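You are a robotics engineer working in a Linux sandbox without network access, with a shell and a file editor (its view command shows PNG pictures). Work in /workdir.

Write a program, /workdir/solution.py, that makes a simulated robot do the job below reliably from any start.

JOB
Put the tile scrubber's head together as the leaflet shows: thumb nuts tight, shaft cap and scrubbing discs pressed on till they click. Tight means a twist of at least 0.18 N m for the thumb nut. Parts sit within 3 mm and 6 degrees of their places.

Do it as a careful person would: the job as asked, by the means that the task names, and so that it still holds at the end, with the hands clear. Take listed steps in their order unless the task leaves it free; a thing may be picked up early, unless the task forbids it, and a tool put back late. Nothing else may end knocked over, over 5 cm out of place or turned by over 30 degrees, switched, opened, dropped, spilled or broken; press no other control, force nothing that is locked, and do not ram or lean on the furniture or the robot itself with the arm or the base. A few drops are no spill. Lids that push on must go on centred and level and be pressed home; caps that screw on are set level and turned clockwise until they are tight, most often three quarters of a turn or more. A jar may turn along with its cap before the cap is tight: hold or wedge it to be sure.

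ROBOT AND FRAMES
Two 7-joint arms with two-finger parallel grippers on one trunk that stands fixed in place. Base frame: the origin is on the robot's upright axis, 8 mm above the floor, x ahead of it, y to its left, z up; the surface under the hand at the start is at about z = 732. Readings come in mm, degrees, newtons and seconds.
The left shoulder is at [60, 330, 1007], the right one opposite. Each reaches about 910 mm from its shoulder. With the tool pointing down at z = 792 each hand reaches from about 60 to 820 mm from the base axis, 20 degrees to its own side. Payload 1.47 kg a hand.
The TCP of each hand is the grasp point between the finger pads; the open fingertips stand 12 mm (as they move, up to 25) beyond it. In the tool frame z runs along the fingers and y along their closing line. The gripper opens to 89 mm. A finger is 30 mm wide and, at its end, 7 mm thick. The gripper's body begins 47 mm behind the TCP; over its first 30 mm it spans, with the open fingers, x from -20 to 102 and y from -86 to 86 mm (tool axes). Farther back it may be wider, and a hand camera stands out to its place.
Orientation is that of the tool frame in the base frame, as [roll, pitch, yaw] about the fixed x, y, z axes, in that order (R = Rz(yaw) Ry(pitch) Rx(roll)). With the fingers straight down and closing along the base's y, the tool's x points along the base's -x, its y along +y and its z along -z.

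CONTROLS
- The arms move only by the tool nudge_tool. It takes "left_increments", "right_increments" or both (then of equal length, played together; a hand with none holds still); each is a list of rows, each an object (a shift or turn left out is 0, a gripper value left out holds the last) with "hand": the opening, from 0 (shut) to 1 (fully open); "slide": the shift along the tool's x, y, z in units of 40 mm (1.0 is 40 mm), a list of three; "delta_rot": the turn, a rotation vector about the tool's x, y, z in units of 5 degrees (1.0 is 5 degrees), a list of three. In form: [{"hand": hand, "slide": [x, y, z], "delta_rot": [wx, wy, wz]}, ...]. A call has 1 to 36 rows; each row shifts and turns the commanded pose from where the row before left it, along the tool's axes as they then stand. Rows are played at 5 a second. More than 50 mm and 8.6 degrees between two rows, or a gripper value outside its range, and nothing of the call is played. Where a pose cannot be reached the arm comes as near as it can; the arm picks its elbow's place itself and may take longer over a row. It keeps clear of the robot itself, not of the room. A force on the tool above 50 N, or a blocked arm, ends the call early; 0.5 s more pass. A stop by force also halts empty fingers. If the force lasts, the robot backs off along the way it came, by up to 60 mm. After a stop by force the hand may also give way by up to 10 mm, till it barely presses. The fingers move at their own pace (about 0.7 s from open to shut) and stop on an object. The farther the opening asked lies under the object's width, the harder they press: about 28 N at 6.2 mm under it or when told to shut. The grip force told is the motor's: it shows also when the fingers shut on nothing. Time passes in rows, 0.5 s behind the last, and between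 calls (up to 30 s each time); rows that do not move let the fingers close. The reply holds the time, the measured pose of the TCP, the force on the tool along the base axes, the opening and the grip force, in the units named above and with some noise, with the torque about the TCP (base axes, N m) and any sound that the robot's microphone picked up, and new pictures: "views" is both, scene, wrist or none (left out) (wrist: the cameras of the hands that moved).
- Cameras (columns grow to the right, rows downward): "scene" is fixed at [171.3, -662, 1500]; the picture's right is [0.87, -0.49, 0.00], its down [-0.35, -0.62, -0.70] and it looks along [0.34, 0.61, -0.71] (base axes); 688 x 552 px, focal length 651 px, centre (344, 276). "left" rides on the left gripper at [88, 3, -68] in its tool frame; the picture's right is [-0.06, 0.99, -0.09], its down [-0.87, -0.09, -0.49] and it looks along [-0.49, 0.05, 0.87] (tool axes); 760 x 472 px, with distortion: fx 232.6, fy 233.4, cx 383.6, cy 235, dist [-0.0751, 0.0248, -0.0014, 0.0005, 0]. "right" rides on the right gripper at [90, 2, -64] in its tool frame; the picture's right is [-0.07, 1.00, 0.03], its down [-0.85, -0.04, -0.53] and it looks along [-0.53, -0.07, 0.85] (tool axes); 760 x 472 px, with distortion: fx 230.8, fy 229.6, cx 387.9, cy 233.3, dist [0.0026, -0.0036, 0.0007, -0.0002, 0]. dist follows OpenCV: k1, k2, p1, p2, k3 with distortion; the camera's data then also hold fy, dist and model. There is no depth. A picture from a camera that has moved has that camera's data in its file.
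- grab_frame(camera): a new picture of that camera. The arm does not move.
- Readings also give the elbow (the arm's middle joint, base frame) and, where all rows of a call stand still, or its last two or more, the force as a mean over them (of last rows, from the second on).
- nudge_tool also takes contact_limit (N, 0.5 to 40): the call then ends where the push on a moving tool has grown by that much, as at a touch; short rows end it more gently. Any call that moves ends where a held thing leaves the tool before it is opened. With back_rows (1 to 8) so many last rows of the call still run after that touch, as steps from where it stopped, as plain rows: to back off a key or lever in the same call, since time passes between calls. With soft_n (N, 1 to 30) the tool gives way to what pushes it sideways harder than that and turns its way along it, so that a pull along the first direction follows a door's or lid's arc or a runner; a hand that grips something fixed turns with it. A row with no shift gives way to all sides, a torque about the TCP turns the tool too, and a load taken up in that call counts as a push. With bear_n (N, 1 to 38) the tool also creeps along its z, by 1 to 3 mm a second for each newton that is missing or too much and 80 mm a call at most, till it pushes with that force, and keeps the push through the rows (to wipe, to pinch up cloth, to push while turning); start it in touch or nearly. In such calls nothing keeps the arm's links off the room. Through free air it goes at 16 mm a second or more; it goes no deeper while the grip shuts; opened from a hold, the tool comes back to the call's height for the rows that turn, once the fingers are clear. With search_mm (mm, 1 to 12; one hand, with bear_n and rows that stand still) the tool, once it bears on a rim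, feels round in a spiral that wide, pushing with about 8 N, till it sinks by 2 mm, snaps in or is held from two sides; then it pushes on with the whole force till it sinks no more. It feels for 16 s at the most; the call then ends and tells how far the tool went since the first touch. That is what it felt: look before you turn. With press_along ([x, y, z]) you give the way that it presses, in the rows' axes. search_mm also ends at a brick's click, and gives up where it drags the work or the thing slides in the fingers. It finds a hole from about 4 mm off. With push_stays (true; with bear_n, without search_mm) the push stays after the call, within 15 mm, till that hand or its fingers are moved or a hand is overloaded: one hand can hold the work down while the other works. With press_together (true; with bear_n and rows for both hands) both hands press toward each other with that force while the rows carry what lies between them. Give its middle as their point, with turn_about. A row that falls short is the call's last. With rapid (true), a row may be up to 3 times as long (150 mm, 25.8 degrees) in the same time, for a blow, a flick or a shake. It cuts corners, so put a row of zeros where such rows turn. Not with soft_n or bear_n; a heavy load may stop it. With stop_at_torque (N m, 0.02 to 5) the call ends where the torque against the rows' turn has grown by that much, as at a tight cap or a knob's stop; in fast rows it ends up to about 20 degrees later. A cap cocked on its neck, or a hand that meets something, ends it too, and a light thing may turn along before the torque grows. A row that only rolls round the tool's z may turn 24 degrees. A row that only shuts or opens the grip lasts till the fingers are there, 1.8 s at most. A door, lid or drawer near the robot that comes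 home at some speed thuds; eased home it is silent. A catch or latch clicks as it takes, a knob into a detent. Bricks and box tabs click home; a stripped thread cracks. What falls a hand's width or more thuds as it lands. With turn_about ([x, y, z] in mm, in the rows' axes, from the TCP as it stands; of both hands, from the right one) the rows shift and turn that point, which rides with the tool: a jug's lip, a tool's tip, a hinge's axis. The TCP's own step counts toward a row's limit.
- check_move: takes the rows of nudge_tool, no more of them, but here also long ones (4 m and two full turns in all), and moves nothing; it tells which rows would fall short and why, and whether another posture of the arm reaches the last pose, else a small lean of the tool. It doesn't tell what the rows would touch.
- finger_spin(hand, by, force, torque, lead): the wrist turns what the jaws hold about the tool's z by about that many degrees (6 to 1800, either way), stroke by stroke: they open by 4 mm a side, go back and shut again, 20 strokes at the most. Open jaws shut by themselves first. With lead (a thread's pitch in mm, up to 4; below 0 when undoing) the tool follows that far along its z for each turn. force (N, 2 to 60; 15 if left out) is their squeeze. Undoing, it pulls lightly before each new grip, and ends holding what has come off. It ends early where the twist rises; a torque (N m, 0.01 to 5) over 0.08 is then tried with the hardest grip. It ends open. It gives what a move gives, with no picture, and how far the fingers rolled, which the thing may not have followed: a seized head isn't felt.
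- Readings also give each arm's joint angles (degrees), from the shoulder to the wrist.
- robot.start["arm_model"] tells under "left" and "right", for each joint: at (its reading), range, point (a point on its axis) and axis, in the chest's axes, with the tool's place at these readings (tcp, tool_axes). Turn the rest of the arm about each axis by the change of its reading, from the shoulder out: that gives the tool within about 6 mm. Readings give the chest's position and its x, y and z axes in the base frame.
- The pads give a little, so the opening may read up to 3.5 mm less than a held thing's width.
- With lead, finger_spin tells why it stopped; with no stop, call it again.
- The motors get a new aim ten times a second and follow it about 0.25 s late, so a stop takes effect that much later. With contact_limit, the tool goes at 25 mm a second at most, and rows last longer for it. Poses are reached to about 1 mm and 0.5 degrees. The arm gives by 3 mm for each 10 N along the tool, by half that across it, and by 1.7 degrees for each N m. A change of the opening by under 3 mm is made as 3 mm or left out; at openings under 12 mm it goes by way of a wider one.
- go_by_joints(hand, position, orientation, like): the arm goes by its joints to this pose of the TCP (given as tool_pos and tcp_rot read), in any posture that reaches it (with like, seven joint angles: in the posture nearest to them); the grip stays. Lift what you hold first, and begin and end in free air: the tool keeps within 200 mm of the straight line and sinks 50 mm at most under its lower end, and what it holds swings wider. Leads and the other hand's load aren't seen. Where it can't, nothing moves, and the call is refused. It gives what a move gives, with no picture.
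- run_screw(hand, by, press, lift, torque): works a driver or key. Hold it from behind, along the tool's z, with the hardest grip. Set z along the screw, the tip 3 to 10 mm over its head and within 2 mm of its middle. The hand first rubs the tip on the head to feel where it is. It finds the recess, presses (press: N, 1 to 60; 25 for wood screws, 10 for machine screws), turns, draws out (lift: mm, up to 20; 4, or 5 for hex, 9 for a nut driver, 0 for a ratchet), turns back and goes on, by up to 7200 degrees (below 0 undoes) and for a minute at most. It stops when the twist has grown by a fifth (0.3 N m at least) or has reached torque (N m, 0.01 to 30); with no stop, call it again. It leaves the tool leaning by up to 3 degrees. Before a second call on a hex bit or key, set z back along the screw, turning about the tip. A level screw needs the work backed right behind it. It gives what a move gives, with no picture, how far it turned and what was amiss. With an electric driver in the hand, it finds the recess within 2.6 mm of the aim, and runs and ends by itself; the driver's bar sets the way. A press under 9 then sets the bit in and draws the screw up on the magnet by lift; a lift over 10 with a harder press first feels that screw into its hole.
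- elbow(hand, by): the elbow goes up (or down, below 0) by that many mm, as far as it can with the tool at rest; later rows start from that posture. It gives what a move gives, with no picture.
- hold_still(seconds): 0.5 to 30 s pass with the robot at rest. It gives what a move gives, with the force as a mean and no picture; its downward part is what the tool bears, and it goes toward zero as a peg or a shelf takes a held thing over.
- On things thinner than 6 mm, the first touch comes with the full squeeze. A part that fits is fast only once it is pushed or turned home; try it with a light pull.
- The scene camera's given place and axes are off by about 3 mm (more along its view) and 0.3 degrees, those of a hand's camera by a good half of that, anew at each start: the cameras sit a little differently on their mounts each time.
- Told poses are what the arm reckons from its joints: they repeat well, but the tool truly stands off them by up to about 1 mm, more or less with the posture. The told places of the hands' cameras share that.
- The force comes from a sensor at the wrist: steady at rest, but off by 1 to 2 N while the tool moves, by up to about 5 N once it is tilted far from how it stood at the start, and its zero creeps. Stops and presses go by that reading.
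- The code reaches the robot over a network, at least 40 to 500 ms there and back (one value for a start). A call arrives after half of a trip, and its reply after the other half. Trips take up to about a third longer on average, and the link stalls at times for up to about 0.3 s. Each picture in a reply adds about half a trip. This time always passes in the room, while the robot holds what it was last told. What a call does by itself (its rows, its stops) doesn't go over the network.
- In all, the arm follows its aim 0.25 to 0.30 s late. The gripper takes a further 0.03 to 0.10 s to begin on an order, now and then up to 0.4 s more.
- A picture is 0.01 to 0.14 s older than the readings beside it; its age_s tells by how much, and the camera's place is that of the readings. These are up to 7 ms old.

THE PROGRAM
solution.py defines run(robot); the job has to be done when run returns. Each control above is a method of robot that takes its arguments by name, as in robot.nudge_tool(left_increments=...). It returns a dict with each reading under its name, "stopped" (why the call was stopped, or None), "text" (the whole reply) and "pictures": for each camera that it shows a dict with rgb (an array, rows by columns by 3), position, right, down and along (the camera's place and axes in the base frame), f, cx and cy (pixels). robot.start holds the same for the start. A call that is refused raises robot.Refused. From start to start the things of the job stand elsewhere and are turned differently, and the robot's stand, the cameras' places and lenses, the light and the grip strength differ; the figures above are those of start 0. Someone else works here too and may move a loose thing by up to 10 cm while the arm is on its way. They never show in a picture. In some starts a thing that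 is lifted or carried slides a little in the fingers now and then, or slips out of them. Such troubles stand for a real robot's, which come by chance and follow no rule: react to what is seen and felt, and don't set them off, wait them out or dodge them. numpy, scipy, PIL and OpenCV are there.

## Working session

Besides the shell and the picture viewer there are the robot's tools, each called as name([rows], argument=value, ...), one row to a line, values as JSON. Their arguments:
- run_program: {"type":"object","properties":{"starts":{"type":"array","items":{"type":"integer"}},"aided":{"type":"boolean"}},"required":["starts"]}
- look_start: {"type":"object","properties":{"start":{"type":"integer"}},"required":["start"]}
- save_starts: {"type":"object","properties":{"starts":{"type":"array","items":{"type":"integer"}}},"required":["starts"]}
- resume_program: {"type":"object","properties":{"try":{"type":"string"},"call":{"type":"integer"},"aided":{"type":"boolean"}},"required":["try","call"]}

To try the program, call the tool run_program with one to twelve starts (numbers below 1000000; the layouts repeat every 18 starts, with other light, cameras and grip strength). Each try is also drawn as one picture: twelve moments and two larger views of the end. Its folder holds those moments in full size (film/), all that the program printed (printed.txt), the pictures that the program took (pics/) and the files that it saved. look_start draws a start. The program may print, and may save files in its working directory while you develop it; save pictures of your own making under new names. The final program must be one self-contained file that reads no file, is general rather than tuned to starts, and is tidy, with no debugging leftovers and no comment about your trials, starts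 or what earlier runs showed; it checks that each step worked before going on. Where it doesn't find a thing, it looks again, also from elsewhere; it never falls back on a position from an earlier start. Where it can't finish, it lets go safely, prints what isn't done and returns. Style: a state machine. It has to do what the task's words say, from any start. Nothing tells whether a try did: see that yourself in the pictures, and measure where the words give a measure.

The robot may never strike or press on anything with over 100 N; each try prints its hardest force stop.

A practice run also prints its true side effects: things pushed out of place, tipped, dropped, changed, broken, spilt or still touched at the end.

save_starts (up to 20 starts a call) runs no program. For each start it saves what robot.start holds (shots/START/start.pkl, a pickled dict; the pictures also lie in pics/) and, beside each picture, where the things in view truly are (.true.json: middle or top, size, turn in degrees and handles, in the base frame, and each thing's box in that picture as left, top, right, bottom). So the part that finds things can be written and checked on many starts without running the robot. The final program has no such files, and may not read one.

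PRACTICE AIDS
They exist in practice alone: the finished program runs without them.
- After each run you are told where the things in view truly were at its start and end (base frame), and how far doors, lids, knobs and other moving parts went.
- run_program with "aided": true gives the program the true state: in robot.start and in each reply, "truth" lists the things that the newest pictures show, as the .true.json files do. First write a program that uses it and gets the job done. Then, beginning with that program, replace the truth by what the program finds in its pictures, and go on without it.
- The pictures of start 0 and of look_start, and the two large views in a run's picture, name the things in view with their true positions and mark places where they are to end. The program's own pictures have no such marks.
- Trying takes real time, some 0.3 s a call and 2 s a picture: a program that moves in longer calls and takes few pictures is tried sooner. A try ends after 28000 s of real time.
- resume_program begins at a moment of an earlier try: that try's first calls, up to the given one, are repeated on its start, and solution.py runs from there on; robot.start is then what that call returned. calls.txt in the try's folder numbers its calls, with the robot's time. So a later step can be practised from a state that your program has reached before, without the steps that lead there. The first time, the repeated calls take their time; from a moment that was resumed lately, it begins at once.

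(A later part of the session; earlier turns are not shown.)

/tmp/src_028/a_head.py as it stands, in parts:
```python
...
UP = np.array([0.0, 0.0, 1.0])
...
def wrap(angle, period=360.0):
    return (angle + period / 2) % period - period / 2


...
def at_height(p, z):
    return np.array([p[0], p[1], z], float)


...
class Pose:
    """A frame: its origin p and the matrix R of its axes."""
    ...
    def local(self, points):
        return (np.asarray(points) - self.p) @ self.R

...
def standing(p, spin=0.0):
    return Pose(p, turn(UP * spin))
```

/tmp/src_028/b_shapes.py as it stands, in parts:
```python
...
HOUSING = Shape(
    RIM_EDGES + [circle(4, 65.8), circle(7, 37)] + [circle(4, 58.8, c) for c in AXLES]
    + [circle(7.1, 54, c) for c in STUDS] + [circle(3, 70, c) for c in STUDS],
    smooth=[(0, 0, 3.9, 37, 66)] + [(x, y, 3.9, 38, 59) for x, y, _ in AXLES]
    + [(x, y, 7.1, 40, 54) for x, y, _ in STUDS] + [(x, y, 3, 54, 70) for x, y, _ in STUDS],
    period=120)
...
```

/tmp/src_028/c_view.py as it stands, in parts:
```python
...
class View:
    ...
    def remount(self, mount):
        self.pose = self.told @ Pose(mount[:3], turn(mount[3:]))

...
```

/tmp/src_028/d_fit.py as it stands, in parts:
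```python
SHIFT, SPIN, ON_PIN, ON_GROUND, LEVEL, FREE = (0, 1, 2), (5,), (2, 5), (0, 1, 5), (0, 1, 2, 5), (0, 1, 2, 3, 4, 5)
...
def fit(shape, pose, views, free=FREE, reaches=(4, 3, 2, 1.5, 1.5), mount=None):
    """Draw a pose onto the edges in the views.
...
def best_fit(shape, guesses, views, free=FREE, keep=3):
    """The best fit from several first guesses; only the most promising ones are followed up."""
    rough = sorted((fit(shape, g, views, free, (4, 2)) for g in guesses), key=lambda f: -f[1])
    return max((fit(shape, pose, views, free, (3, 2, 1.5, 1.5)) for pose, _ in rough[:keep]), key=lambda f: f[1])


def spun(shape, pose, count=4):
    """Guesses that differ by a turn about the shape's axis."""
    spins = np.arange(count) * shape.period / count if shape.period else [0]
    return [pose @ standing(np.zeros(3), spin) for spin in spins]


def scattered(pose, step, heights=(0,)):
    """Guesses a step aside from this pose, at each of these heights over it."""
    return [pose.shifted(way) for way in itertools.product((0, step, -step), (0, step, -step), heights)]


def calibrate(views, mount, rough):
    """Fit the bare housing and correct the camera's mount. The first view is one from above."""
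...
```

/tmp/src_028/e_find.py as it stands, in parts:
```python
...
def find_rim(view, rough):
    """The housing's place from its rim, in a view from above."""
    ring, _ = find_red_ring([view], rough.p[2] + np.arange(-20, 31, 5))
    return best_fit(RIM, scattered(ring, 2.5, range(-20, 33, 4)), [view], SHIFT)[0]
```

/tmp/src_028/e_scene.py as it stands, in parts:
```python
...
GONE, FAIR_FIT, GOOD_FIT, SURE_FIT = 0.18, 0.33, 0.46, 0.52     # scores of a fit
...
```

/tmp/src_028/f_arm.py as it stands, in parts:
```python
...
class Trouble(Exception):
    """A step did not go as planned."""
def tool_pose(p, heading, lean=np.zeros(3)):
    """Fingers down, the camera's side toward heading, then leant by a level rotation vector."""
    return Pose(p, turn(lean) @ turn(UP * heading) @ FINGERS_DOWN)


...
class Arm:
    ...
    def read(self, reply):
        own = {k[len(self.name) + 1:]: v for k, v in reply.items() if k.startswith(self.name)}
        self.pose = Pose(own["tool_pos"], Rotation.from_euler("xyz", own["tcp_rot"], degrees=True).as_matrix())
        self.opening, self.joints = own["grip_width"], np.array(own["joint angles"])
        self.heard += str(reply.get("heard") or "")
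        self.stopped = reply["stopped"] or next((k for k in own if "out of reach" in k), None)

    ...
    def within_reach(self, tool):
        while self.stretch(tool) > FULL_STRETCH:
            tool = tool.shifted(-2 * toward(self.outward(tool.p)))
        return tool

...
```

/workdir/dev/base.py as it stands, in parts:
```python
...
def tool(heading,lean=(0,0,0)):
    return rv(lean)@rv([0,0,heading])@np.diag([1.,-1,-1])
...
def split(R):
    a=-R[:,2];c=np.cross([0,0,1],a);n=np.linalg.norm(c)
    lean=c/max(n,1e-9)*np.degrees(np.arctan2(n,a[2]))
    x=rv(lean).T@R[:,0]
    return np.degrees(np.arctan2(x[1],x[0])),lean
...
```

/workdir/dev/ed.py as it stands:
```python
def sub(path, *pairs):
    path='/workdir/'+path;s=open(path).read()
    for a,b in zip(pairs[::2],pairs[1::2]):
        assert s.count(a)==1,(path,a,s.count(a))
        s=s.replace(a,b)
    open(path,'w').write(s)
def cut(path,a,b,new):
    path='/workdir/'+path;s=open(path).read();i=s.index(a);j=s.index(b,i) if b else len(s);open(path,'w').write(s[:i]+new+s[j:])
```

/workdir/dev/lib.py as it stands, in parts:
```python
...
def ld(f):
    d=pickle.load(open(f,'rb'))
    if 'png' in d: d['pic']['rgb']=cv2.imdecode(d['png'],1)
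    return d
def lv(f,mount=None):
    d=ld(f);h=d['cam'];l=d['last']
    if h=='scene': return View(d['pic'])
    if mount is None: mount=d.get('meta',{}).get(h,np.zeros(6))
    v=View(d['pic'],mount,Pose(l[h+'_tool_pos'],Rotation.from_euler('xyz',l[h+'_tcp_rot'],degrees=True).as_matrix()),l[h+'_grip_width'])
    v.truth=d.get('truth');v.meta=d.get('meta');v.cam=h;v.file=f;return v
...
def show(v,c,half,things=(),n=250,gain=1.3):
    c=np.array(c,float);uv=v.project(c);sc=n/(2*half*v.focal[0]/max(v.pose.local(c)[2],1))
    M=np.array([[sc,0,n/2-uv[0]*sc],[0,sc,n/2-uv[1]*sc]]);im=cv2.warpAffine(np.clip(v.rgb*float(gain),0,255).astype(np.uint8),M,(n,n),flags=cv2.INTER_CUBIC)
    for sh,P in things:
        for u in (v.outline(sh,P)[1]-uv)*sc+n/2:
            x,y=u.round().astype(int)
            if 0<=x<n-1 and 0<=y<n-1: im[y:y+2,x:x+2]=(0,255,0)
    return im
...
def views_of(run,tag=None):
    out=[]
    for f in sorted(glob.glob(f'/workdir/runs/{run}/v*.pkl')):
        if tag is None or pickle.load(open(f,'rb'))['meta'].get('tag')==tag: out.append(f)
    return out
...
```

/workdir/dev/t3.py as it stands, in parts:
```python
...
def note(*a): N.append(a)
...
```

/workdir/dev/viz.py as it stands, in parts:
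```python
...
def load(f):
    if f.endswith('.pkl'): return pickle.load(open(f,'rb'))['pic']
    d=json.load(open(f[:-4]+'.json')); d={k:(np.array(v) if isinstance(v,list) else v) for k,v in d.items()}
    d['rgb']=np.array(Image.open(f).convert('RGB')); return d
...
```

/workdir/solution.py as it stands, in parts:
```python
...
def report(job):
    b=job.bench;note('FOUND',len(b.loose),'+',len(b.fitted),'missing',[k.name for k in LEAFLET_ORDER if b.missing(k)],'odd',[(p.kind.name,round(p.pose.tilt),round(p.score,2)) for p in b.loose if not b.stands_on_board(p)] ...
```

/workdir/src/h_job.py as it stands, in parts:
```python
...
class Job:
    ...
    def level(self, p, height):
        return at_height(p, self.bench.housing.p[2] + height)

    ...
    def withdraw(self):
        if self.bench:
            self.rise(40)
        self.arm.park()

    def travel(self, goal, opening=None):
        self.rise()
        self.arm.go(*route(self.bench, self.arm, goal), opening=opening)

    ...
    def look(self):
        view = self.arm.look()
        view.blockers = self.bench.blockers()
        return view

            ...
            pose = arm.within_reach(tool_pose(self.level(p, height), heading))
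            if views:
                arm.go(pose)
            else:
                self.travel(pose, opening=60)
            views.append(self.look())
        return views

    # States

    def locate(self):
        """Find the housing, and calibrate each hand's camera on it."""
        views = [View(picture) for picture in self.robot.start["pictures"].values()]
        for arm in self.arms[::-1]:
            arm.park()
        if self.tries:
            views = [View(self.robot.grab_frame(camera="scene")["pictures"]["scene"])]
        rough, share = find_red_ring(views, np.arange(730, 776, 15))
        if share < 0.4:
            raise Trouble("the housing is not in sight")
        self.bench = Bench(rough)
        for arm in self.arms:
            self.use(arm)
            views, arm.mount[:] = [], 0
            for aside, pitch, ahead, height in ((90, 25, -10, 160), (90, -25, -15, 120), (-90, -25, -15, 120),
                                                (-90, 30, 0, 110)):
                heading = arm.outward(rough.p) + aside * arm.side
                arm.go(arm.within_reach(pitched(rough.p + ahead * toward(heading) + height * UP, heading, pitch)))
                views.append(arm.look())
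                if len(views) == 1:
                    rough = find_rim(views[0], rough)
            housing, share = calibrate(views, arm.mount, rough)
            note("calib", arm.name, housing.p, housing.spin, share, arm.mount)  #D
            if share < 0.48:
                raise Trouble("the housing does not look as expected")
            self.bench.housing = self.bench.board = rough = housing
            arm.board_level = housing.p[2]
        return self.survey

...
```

```bash
cd /workdir && dev/mk final && cat > dev/t5.py <<'P'
exec(open('/workdir/dev/lib.py').read())
fs=views_of('033_start171','locate')
print(fs)
rows=[]
for h,F in (('right',fs[:4]),('left',fs[4:8])):
    V=[lv(f,np.zeros(6)) for f in F]
    print(h,[ld(f)['pic'].get('age_s') for f in F])
    true=standing([483,-51,755.0],3)
    rough=find_rim(V[0],true);print('rough',rough.p)
    pose,_=best_fit(HOUSING,spun(HOUSING,rough,30),V[:1],SPIN);print('spin',pose.spin,_)
    pose=standing(pose.p,wrap(pose.spin,120))
    for v in V:
        a,s=best_fit(HOUSING,scattered(pose,3.5,(0,3.5,-3.5)),[v],SHIFT)
        b,t=best_fit(HOUSING,scattered(true,2,(0,2,-2)),[v],LEVEL)
        print(a.p,round(s,2),'|',b.p,round(b.spin,1),round(t,2), 'cam in tool',v.tool.local(v.told.p))
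    m=np.zeros(6);P,s=calibrate(V,m,rough);print('calib',P.p,s,m,[round(fit(HOUSING,P,[v],(),(1.5,))[1],2) for v in V])
    rows.append(np.hstack([show(v,P.p+50*UP,100,[(HOUSING,P)],n=440) for v in V]))
    for v in V: v.remount(np.zeros(6))
    m=np.zeros(6);P,s=calibrate(V,m,true);print('from true',P.p,s,m,[round(fit(HOUSING,P,[v],(),(1.5,))[1],2) for v in V])
cv2.imwrite('/tmp/cal171.png',np.vstack(rows)[...,::-1])
P
python3 dev/t5.py
```

```text
1673 solution.py
['/workdir/runs/033_start171/v0004.pkl', '/workdir/runs/033_start171/v0006.pkl', '/workdir/runs/033_start171/v0008.pkl', '/workdir/runs/033_start171/v0010.pkl', '/workdir/runs/033_start171/v0014.pkl', '/workdir/runs/033_start171/v0016.pkl', '/workdir/runs/033_start171/v0018.pkl', '/workdir/runs/033_start171/v0020.pkl']
right [0.046, 0.057, 0.033, 0.026]
rough [484.43 -48.67 755.56]
spin 2.746669730698556 0.6757001683927686
[484.43 -48.66 755.55] 0.68 | [484.43 -48.67 755.55] 2.7 0.68 cam in tool [ 86.11  -4.53 -70.39]
[484.26 -49.54 757.06] 0.65 | [484.25 -49.55 757.08] 2.6 0.66 cam in tool [ 86.99  -4.09 -71.26]
[482.5  -52.54 757.09] 0.63 | [482.52 -52.52 757.09] 2.6 0.63 cam in tool [ 85.67  -4.16 -70.4 ]
[482.48 -53.17 755.33] 0.68 | [482.49 -53.17 755.32] 2.7 0.68 cam in tool [ 85.52  -4.87 -69.86]
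calib [483.34 -50.94 755.69] 0.6649572022010732 [ 0.94 -2.18 -0.24 -0.22  0.26 -0.12] [0.67, 0.67, 0.64, 0.68]
from true [483.34 -50.94 755.69] 0.664436163270096 [ 0.94 -2.18 -0.25 -0.22  0.26 -0.12] [0.67, 0.67, 0.64, 0.68]
left [0.052, 0.051, 0.041, 0.04]
rough [480.98 -50.01 747.78]
spin 2.821599002277105 0.7053060383636613
[481.  -50.  747.8] 0.71 | [480.99 -50.   747.81] 2.8 0.71 cam in tool [ 88.59   2.5  -69.14]
[477.23 -53.67 750.53] 0.65 | [481.05 -52.11 752.45] 2.2 0.34 cam in tool [ 88.38   2.75 -69.04]
[485.97 -46.31 750.68] 0.63 | [485.94 -46.38 750.74] 2.8 0.62 cam in tool [ 88.31   2.66 -69.19]
[482.61 -50.22 746.66] 0.68 | [483.68 -49.95 750.29] 3.5 0.4 cam in tool [ 88.23   2.68 -68.77]
calib [481.66 -49.98 753.93] 0.6462858255850462 [ 0.72 -0.95 -6.63 -0.18 -0.05 -0.  ] [0.67, 0.64, 0.62, 0.66]
from true [481.66 -49.98 753.94] 0.6463437488251272 [ 0.72 -0.94 -6.63 -0.18 -0.05 -0.  ] [0.67, 0.64, 0.62, 0.66]
```

View /tmp/cal171.png

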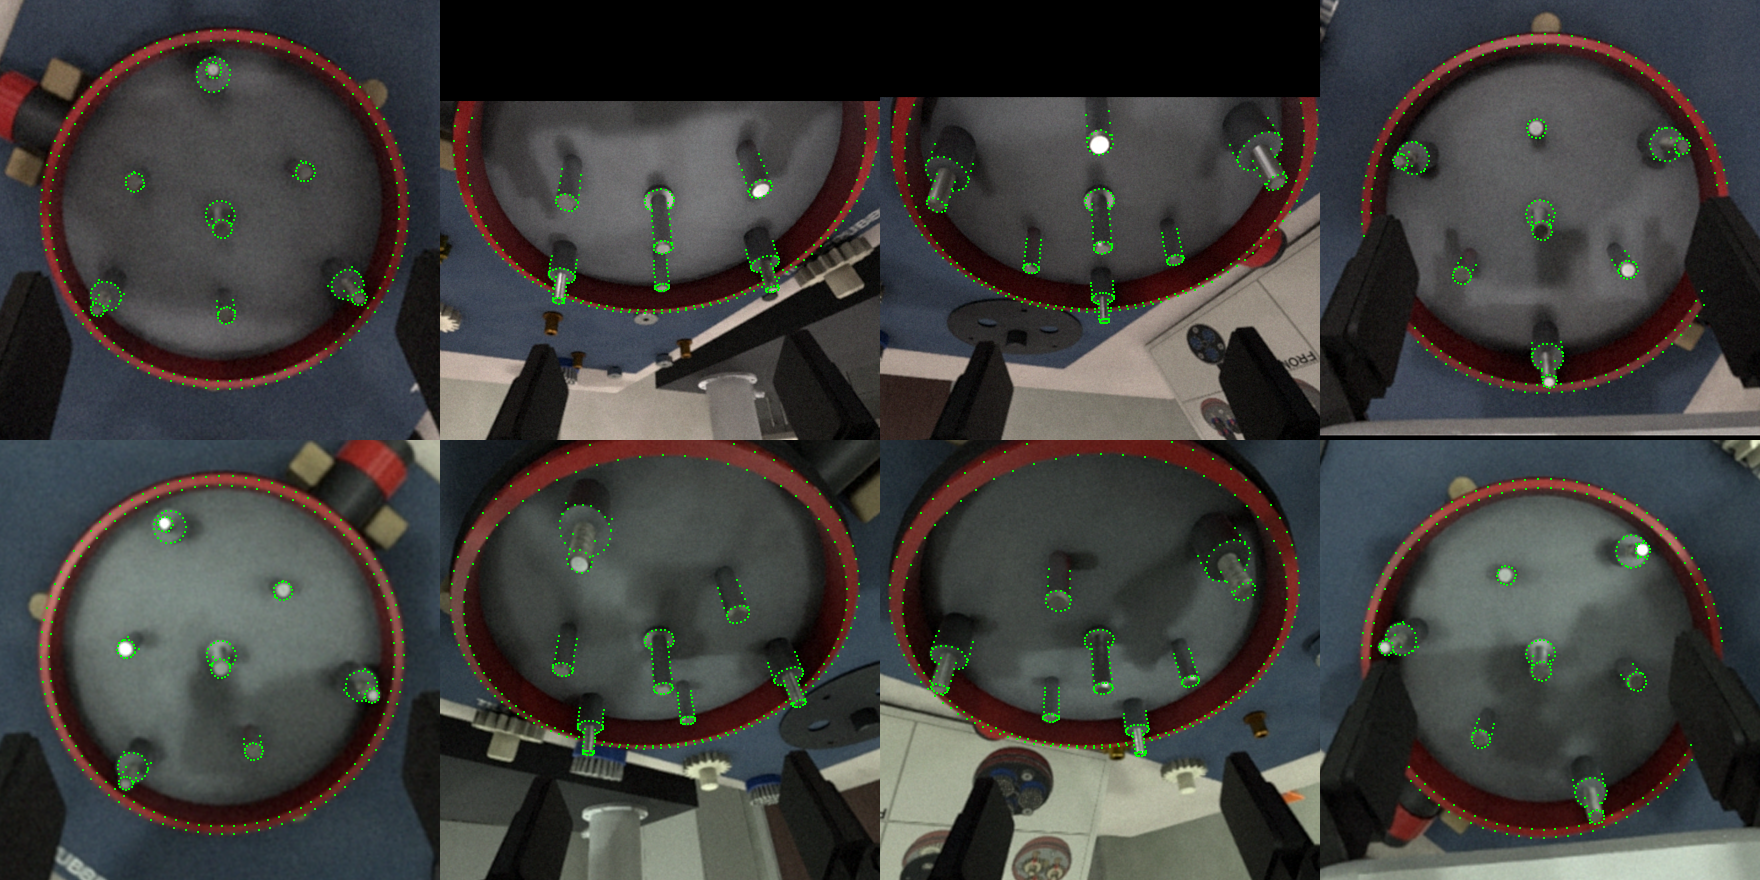

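```bash
cd /workdir && cat > dev/t6.py <<'P'
exec(open('/workdir/dev/lib.py').read())
from multiprocessing import Pool
def one(run):
    name=os.path.basename(run);touch={'l':[],'r':[]};h=None
    for l in open(run+'/log.txt'):
        w=l.split()
        if l[0]!='#' and len(w)>4 and w[3] in 'lr': h=w[3]
        if l.startswith('# screwed') or l.startswith('# pressed'): touch[h].append(float(w[-1]))
    out={}
    for f in sorted(glob.glob(run+'/v*.pkl')):
        d=pickle.load(open(f,'rb'));m=d['meta'];tag=m.get('tag');cam=d['cam']
        if tag not in('survey','verify') or 'st' not in m: continue
        st=m['st']
        if len(st['fitted'])>4: break
        if tag=='survey' and (cam,tag) in out: continue
        v=lv(f);lev=st['arms'][cam=='left'][1];H=Pose(at_height(st['housing'][0],lev),st['housing'][1])
        P,s=best_fit(HOUSING,scattered(H,2.5,(0,3,-3)),[v],LEVEL)
        out.setdefault((cam,tag),[]).append((P.p[2]-lev,s,d['last'][cam+'_joint angles'][2]))
    return [(name,cam,np.mean(touch[cam[0]]) if touch[cam[0]] else np.nan,*[np.mean(out.get((cam,t),[[np.nan]*3]),0) for t in('survey','verify')]) for cam in('left','right')]
runs=[r for k in('020','022','025','027','028','033') for r in sorted(glob.glob(f'/workdir/runs/{k}_*'))]
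with Pool(os.cpu_count()) as p: R=sum(p.map(one,runs),[])
pickle.dump(R,open('/tmp/t6.pkl','wb'))
A=np.array([[r[2],r[3][0],r[4][0]] for r in R])
for r in sorted([r for r in R if r[2]==r[2]],key=lambda r:-abs(r[2]))[:16]: print(r[0],r[1],round(r[2],2),'survey',r[3],'verify',r[4])
print('touch',np.nanmean(A[:,0]),np.nanstd(A[:,0]))
for k in (1,2): e=A[:,0]-A[:,k];print(k,np.nanmean(e),np.nanstd(e),np.nanmax(abs(e)),np.isfinite(e).sum())
print('J3 survey',np.nanpercentile([r[3][2] for r in R],[0,10,50,90,100]),'verify',np.nanpercentile([r[4][2] for r in R],[0,10,50,90,100]))
P
nproc; time python3 dev/t6.py 2>&1 | tail -30
```

```text
2
033_start171 left 3.37 survey [  0.37   0.71 123.7 ] verify [ 3.93  0.63 43.97]
028_start12159 left 2.17 survey [ -0.26   0.73 124.4 ] verify [ 1.95  0.65 26.48]
020_start106 left -2.16 survey [-2.85  0.72 44.  ] verify [nan nan nan]
022_start122 left 1.94 survey [ -0.21   0.73 106.5 ] verify [ 1.71  0.67 43.17]
022_start118 left 1.66 survey [ 0.55  0.65 42.4 ] verify [ 0.16  0.57 35.05]
025_start135 right 1.64 survey [ 0.34  0.68 61.9 ] verify [nan nan nan]
027_start138 right -0.95 survey [-1.27  0.71 61.  ] verify [-0.93  0.67 47.7 ]
020_start104 right -0.92 survey [ -1.     0.68 118.  ] verify [nan nan nan]
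028_start8155 left 0.91 survey [ 0.77  0.73 53.2 ] verify [ 0.46  0.68 32.33]
022_start115 left 0.86 survey [ 0.36  0.75 45.3 ] verify [ 0.51  0.71 32.48]
025_start131 right -0.86 survey [-0.42  0.73 50.5 ] verify [-0.26  0.67 43.8 ]
025_start135 left 0.81 survey [ -0.82   0.74 124.9 ] verify [ 0.13  0.67 42.97]
028_start6153 left 0.8 survey [  0.11   0.72 121.1 ] verify [ 0.82  0.63 36.  ]
020_start103 right -0.79 survey [ 0.1  0.7 44.1] verify [nan nan nan]
025_start133 right 0.76 survey [-0.68  0.72 44.2 ] verify [nan nan nan]
022_start116 right 0.72 survey [-0.21  0.67 42.5 ] verify [nan nan nan]
touch 0.2096133496133496 0.6141282857009898
1 0.3424354169034945 0.6031436797150354 3.0039106271532274 117
2 0.14504233851711754 0.3736465361485565 1.492702258539764 86
J3 survey [ 39.4   41.9   50.55 121.01 128.2 ] verify [ 6.15 18.36 35.23 47.88 58.67]
real	0m37.717s
user	1m0.222s
sys	0m1.558s
```

```bash
cd /workdir && python3 - <<'P'
exec(open('dev/ed.py').read())
sub('src/h_job.py',
"            arm.board_level = housing.p[2]\n", "            arm.board_level = self.working_level()\n",
'''    # States
''',
'''    def working_level(self):
        """The board's level as the arm reckons it with the hand upright: other postures differ by millimetres."""
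        arm, housing = self.arm, self.bench.housing
        self.withdraw()
        self.travel(arm.within_reach(tool_pose(self.level(housing.p, 110), housing.spin + 30 * arm.side)))
        seen, share = best_fit(HOUSING, scattered(housing, 2.5, (0, 3, -3)), [arm.look()], LEVEL)
        note("level", arm.name, seen.p - housing.p, share, arm.joints)  #D
        if share < GOOD_FIT:
            raise Trouble("the housing does not look as expected")
        return seen.p[2]

    # States
''')
P
dev/mk
```

```text
1767 solution.py
```

run_program(starts=[171,12159,122,106,118,135])

```text
start 171: the program ran to its end; ended at 1397 s after 554 calls; force stops 0; side effects: none; picture: runs/034_start171/film.png
truly, at the start (base frame, mm): brass pinion middle [599.0, 80.0, 767.0], turned 30.0 degrees; gear cover middle [518.0, -300.0, 767.0], turned 71.0 degrees; bronze bush middle [420.0, 268.0, 767.0], turned 134.0 degrees; nylon gear middle [299.0, -42.0, 770.0], turned -32.0 degrees; bronze bush middle [306.0, 159.0, 767.0], turned 30.0 degrees; nylon gear middle [603.0, 209.0, 773.0], turned 65.0 degrees; bronze bush middle [485.0, 162.0, 767.0], turned -110.0 degrees; nylon gear middle [347.0, -258.0, 773.0], turned -96.0 degrees; shaft cap middle [296.0, 26.0, 750.0], turned -102.0 degrees; thumb nut middle [344.0, 306.0, 764.0], turned -152.0 degrees; scrubbing disc middle [299.0, -137.0, 767.0], turned -133.0 degrees; thumb nut middle [403.0, 98.0, 764.0], turned -35.0 degrees; scrubbing disc middle [430.0, 319.0, 771.0], turned -138.0 degrees; thumb nut middle [302.0, 217.0, 764.0], turned -61.0 degrees; scrubbing disc middle [348.0, -395.0, 771.0], turned -30.0 degrees; scrubber housing middle [510.0, -50.0, 791.0], turned -87.0 degrees
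truly, at the end (base frame, mm): gear cover middle [484.0, -51.0, 821.0], turned 154.0 degrees; nylon gear middle [525.0, -48.0, 810.0], turned -75.0 degrees; thumb nut middle [419.0, -55.0, 822.0], turned -39.0 degrees; scrubbing disc middle [525.0, -48.0, 831.0], turned -147.0 degrees; thumb nut middle [518.0, -105.0, 822.0], turned 127.0 degrees; scrubbing disc middle [459.0, -15.0, 831.0], turned 111.0 degrees; thumb nut middle [512.0, 6.0, 822.0], turned -15.0 degrees; scrubbing disc middle [464.0, -89.0, 831.0], turned -11.0 degrees

start 12159: the program ran to its end; ended at 1579 s after 564 calls; force stops 0; side effects: none; picture: runs/034_start12159/film.png
truly, at the start (base frame, mm): brass pinion middle [599.0, 80.0, 767.0], turned 30.0 degrees; gear cover middle [518.0, -300.0, 767.0], turned 71.0 degrees; bronze bush middle [420.0, 268.0, 767.0], turned 134.0 degrees; nylon gear middle [299.0, -42.0, 770.0], turned -32.0 degrees; bronze bush middle [306.0, 160.0, 767.0], turned 30.0 degrees; nylon gear middle [603.0, 209.0, 773.0], turned 65.0 degrees; bronze bush middle [485.0, 162.0, 767.0], turned -110.0 degrees; nylon gear middle [347.0, -258.0, 773.0], turned -96.0 degrees; shaft cap middle [296.0, 26.0, 750.0], turned -102.0 degrees; thumb nut middle [344.0, 306.0, 764.0], turned -152.0 degrees; scrubbing disc middle [299.0, -137.0, 767.0], turned -133.0 degrees; thumb nut middle [403.0, 98.0, 764.0], turned -35.0 degrees; scrubbing disc middle [430.0, 320.0, 771.0], turned -138.0 degrees; thumb nut middle [302.0, 217.0, 764.0], turned -61.0 degrees; scrubbing disc middle [348.0, -395.0, 771.0], turned -30.0 degrees; scrubber housing middle [510.0, -49.0, 791.0], turned -87.0 degrees
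truly, at the end (base frame, mm): gear cover middle [482.0, -50.0, 821.0], turned 153.0 degrees; nylon gear middle [459.0, -15.0, 810.0], turned 35.0 degrees; thumb nut middle [518.0, -104.0, 822.0], turned -108.0 degrees; scrubbing disc middle [459.0, -15.0, 831.0], turned 179.0 degrees; thumb nut middle [512.0, 6.0, 822.0], turned 8.0 degrees; scrubbing disc middle [524.0, -48.0, 831.0], turned -168.0 degrees; thumb nut middle [419.0, -54.0, 822.0], turned 52.0 degrees; scrubbing disc middle [463.0, -88.0, 831.0], turned -11.0 degrees

start 122: the program ran to its end; ended at 1308 s after 510 calls; force stops 0; side effects: none; picture: runs/034_start122/film.png
truly, at the start (base frame, mm): brass pinion middle [303.0, 62.0, 771.0], turned -178.0 degrees; gear cover middle [450.0, -168.0, 772.0], turned 161.0 degrees; bronze bush middle [475.0, 287.0, 771.0], turned -73.0 degrees; nylon gear middle [265.0, -260.0, 777.0], turned -156.0 degrees; bronze bush middle [353.0, 475.0, 757.0], turned -26.0 degrees; nylon gear middle [473.0, 430.0, 777.0], turned -57.0 degrees; bronze bush middle [424.0, 184.0, 771.0], turned -95.0 degrees; nylon gear middle [601.0, 321.0, 773.0], turned 13.0 degrees; shaft cap middle [358.0, -108.0, 766.0], turned -18.0 degrees; thumb nut middle [278.0, 431.0, 768.0], turned 157.0 degrees; scrubbing disc middle [290.0, -8.0, 776.0], turned -67.0 degrees; thumb nut middle [370.0, 242.0, 768.0], turned 114.0 degrees; scrubbing disc middle [265.0, -125.0, 776.0], turned 98.0 degrees; thumb nut middle [386.0, 437.0, 768.0], turned -27.0 degrees; scrubbing disc middle [301.0, 262.0, 776.0], turned -145.0 degrees; scrubber housing middle [460.0, 58.0, 796.0], turned -91.0 degrees
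truly, at the end (base frame, mm): gear cover middle [435.0, 59.0, 826.0], turned 149.0 degrees; nylon gear middle [475.0, 58.0, 814.0], turned -98.0 degrees; thumb nut middle [467.0, 113.0, 826.0], turned -144.0 degrees; scrubbing disc middle [475.0, 58.0, 836.0], turned 54.0 degrees; thumb nut middle [370.0, 59.0, 826.0], turned 126.0 degrees; scrubbing disc middle [412.0, 22.0, 836.0], turned 127.0 degrees; thumb nut middle [465.0, 2.0, 826.0], turned 18.0 degrees; scrubbing disc middle [414.0, 95.0, 836.0], turned -125.0 degrees; scrubber housing middle [461.0, 58.0, 796.0], turned -91.0 degrees

start 106: the program ran to its end; ended at 1488 s after 591 calls; force stops 0; side effects: none; picture: runs/034_start106/film.png
truly, at the start (base frame, mm): brass pinion middle [467.0, 129.0, 759.0], turned -43.0 degrees; gear cover middle [590.0, -395.0, 760.0], turned 44.0 degrees; bronze bush middle [413.0, 61.0, 752.0], turned 84.0 degrees; nylon gear middle [458.0, -394.0, 765.0], turned 168.0 degrees; bronze bush middle [471.0, 28.0, 759.0], turned -179.0 degrees; nylon gear middle [701.0, 1.0, 765.0], turned 147.0 degrees; bronze bush middle [504.0, 7.0, 759.0], turned 45.0 degrees; nylon gear middle [599.0, 171.0, 765.0], turned 126.0 degrees; shaft cap middle [408.0, -27.0, 742.0], turned -150.0 degrees; thumb nut middle [433.0, -227.0, 756.0], turned -138.0 degrees; scrubbing disc middle [456.0, -280.0, 764.0], turned 62.0 degrees; thumb nut middle [718.0, 124.0, 756.0], turned -108.0 degrees; scrubbing disc middle [593.0, -37.0, 764.0], turned -156.0 degrees; thumb nut middle [502.0, 203.0, 756.0], turned -83.0 degrees; scrubbing disc middle [348.0, -542.0, 760.0], turned -92.0 degrees; scrubber housing middle [603.0, -187.0, 784.0], turned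 -96.0 degrees
truly, at the end (base frame, mm): gear cover middle [577.0, -183.0, 814.0], turned 23.0 degrees; nylon gear middle [551.0, -217.0, 802.0], turned -166.0 degrees; nylon gear middle [618.0, -189.0, 802.0], turned 180.0 degrees; nylon gear middle [559.0, -145.0, 802.0], turned 107.0 degrees; thumb nut middle [602.0, -242.0, 814.0], turned -135.0 degrees; scrubbing disc middle [559.0, -145.0, 824.0], turned 132.0 degrees; thumb nut middle [513.0, -177.0, 814.0], turned -120.0 degrees; scrubbing disc middle [618.0, -189.0, 824.0], turned 164.0 degrees; thumb nut middle [614.0, -132.0, 814.0], turned 21.0 degrees; scrubbing disc middle [551.0, -217.0, 824.0], turned -79.0 degrees; scrubber housing middle [603.0, -187.0, 784.0], turned -96.0 degrees; tile scrubber board middle [561.0, -182.0, 759.0], turned -96.0 degrees
pick: the scrubbing disc has moved
approach: something has been moved

start 118: the program ran to its end; ended at 1133 s after 441 calls; force stops 0; side effects: none; picture: runs/034_start118/film.png
truly, at the start (base frame, mm): brass pinion middle [484.0, -367.0, 770.0], turned 16.0 degrees; gear cover middle [671.0, -350.0, 771.0], turned -157.0 degrees; bronze bush middle [490.0, -95.0, 770.0], turned -152.0 degrees; nylon gear middle [483.0, -266.0, 776.0], turned 0.0 degrees; bronze bush middle [672.0, 206.0, 770.0], turned 42.0 degrees; nylon gear middle [613.0, 142.0, 776.0], turned -20.0 degrees; bronze bush middle [663.0, 316.0, 770.0], turned -97.0 degrees; nylon gear middle [478.0, -190.0, 776.0], turned -141.0 degrees; shaft cap middle [452.0, -81.0, 765.0], turned 6.0 degrees; thumb nut middle [462.0, 287.0, 767.0], turned 36.0 degrees; scrubbing disc middle [584.0, 249.0, 775.0], turned -175.0 degrees; thumb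 nut middle [420.0, 239.0, 767.0], turned 65.0 degrees; scrubbing disc middle [492.0, 86.0, 775.0], turned 54.0 degrees; thumb nut middle [439.0, 179.0, 767.0], turned -142.0 degrees; scrubbing disc middle [728.0, 144.0, 775.0], turned 122.0 degrees; scrubber housing middle [647.0, -49.0, 795.0], turned -84.0 degrees
truly, at the end (base frame, mm): gear cover middle [620.0, -53.0, 825.0], turned -83.0 degrees; nylon gear middle [603.0, -92.0, 813.0], turned 27.0 degrees; thumb nut middle [555.0, -60.0, 825.0], turned 82.0 degrees; scrubbing disc middle [594.0, -20.0, 835.0], turned 85.0 degrees; thumb nut middle [644.0, 6.0, 825.0], turned 119.0 degrees; scrubbing disc middle [660.0, -48.0, 835.0], turned 54.0 degrees; thumb nut middle [657.0, -104.0, 825.0], turned -38.0 degrees; scrubbing disc middle [603.0, -92.0, 835.0], turned 142.0 degrees

start 135: the program ran to its end; ended at 1379 s after 571 calls; force stops 0; side effects: none; picture: runs/034_start135/film.png
truly, at the start (base frame, mm): brass pinion middle [599.0, 80.0, 767.0], turned 30.0 degrees; gear cover middle [518.0, -300.0, 767.0], turned 71.0 degrees; bronze bush middle [420.0, 268.0, 767.0], turned 134.0 degrees; nylon gear middle [299.0, -42.0, 770.0], turned -32.0 degrees; bronze bush middle [306.0, 160.0, 767.0], turned 30.0 degrees; nylon gear middle [603.0, 209.0, 773.0], turned 65.0 degrees; bronze bush middle [485.0, 162.0, 767.0], turned -110.0 degrees; nylon gear middle [347.0, -258.0, 773.0], turned -96.0 degrees; shaft cap middle [296.0, 26.0, 750.0], turned -102.0 degrees; thumb nut middle [344.0, 306.0, 764.0], turned -152.0 degrees; scrubbing disc middle [299.0, -137.0, 767.0], turned -133.0 degrees; thumb nut middle [403.0, 98.0, 764.0], turned -35.0 degrees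; scrubbing disc middle [430.0, 320.0, 771.0], turned -138.0 degrees; thumb nut middle [302.0, 217.0, 764.0], turned -61.0 degrees; scrubbing disc middle [348.0, -395.0, 771.0], turned -30.0 degrees; scrubber housing middle [510.0, -49.0, 791.0], turned -87.0 degrees
truly, at the end (base frame, mm): gear cover middle [484.0, -50.0, 821.0], turned 152.0 degrees; nylon gear middle [526.0, -48.0, 810.0], turned -73.0 degrees; thumb nut middle [513.0, 7.0, 822.0], turned -109.0 degrees; scrubbing disc middle [526.0, -48.0, 831.0], turned -127.0 degrees; thumb nut middle [517.0, -104.0, 822.0], turned 15.0 degrees; scrubbing disc middle [460.0, -14.0, 831.0], turned 132.0 degrees; thumb nut middle [419.0, -52.0, 822.0], turned -44.0 degrees; scrubbing disc middle [463.0, -87.0, 831.0], turned 10.0 degrees
```

```bash
cd /workdir; for d in runs/034_*; do echo $d; grep "^# level" $d/log.txt | cut -c1-110; grep "^# \(screwed\|pressed\)" $d/log.txt | awk '{printf "%s ", $NF} END {print ""}'; echo "searches $(grep -c '^# searched' $d/log.txt)"; done; dev/mk final && awk 'length>120' solution.py; grep -c "note(\|report(\|spy\|#D\|pickle\|open(\|truth" solution.py; cp solution.py dev/final_035.py; md5sum solution.py
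```

```text
runs/034_start106
# level right [ 0.15 -0.15  0.21] 0.76 [-15.5  23.6  34.8 109.5 -16.8  52.2  63.3]
# level left [ 0.83  1.12 -2.03] 0.74 [ 29.4  65.1  42.9  42.8 -38.5  81.8  80.9]
0.32 0.52 0.42 0.05 0.22 0.32 0.32 
searches 1
runs/034_start118
# level right [ 0.47 -0.43 -0.19] 0.76 [ -1.2  41.6  38.5  82.8 -27.   64.8  65.6]
# level left [1.09 0.08 0.27] 0.63 [ 12.7  55.1  40.9  61.1 -33.7  74.7  85. ]
0.45 1.27 1.67 0.55 1.67 0.85 1.77 
searches 2
runs/034_start12159
# level right [ 0.08 -0.09 -0.14] 0.72 [-10.1  20.4  46.8 115.9 -18.8  51.6  73.9]
# level left [ 0.68 -0.23  1.66] 0.74 [ -0.6  36.1  52.   99.6 -32.   60.5  95.2]
0.52 0.62 0.62 0.42 0.51 0.52 0.32 
searches 2
runs/034_start122
# level right [0.2  0.25 0.45] 0.73 [ -1.9  30.7  55.6 107.6 -29.8  57.7  97.9]
# level left [ 0.16 -0.8   1.7 ] 0.75 [-13.2   9.1  50.  126.9  -9.6  47.8  71.3]
-0.05 -0.23 0.07 -0.23 -0.63 0.45 0.07 
searches 1
runs/034_start135
# level right [0.24 0.27 0.54] 0.7 [-10.5  19.6  46.9 116.5 -18.4  51.   73.8]
# level left [0.2  0.12 0.54] 0.7 [  0.2  35.8  51.   99.5 -31.7  60.4  95.1]
0.34 0.44 0.14 0.44 0.2 0.34 0.24 
searches 2
runs/034_start171
# level right [-0.21  0.32 -0.04] 0.68 [-10.7  19.9  46.9 116.5 -18.5  51.   73.5]
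# level left [ 1.06 -0.92  3.77] 0.68 [ -0.3  35.6  51.2 100.5 -31.8  59.4  95. ]
-0.34 -0.54 -0.34 0.16 0.04 -0.74 -0.54 
searches 0
1683 solution.py
0
08751af0eceb0922628803f50ff4ac4e  solution.py
```

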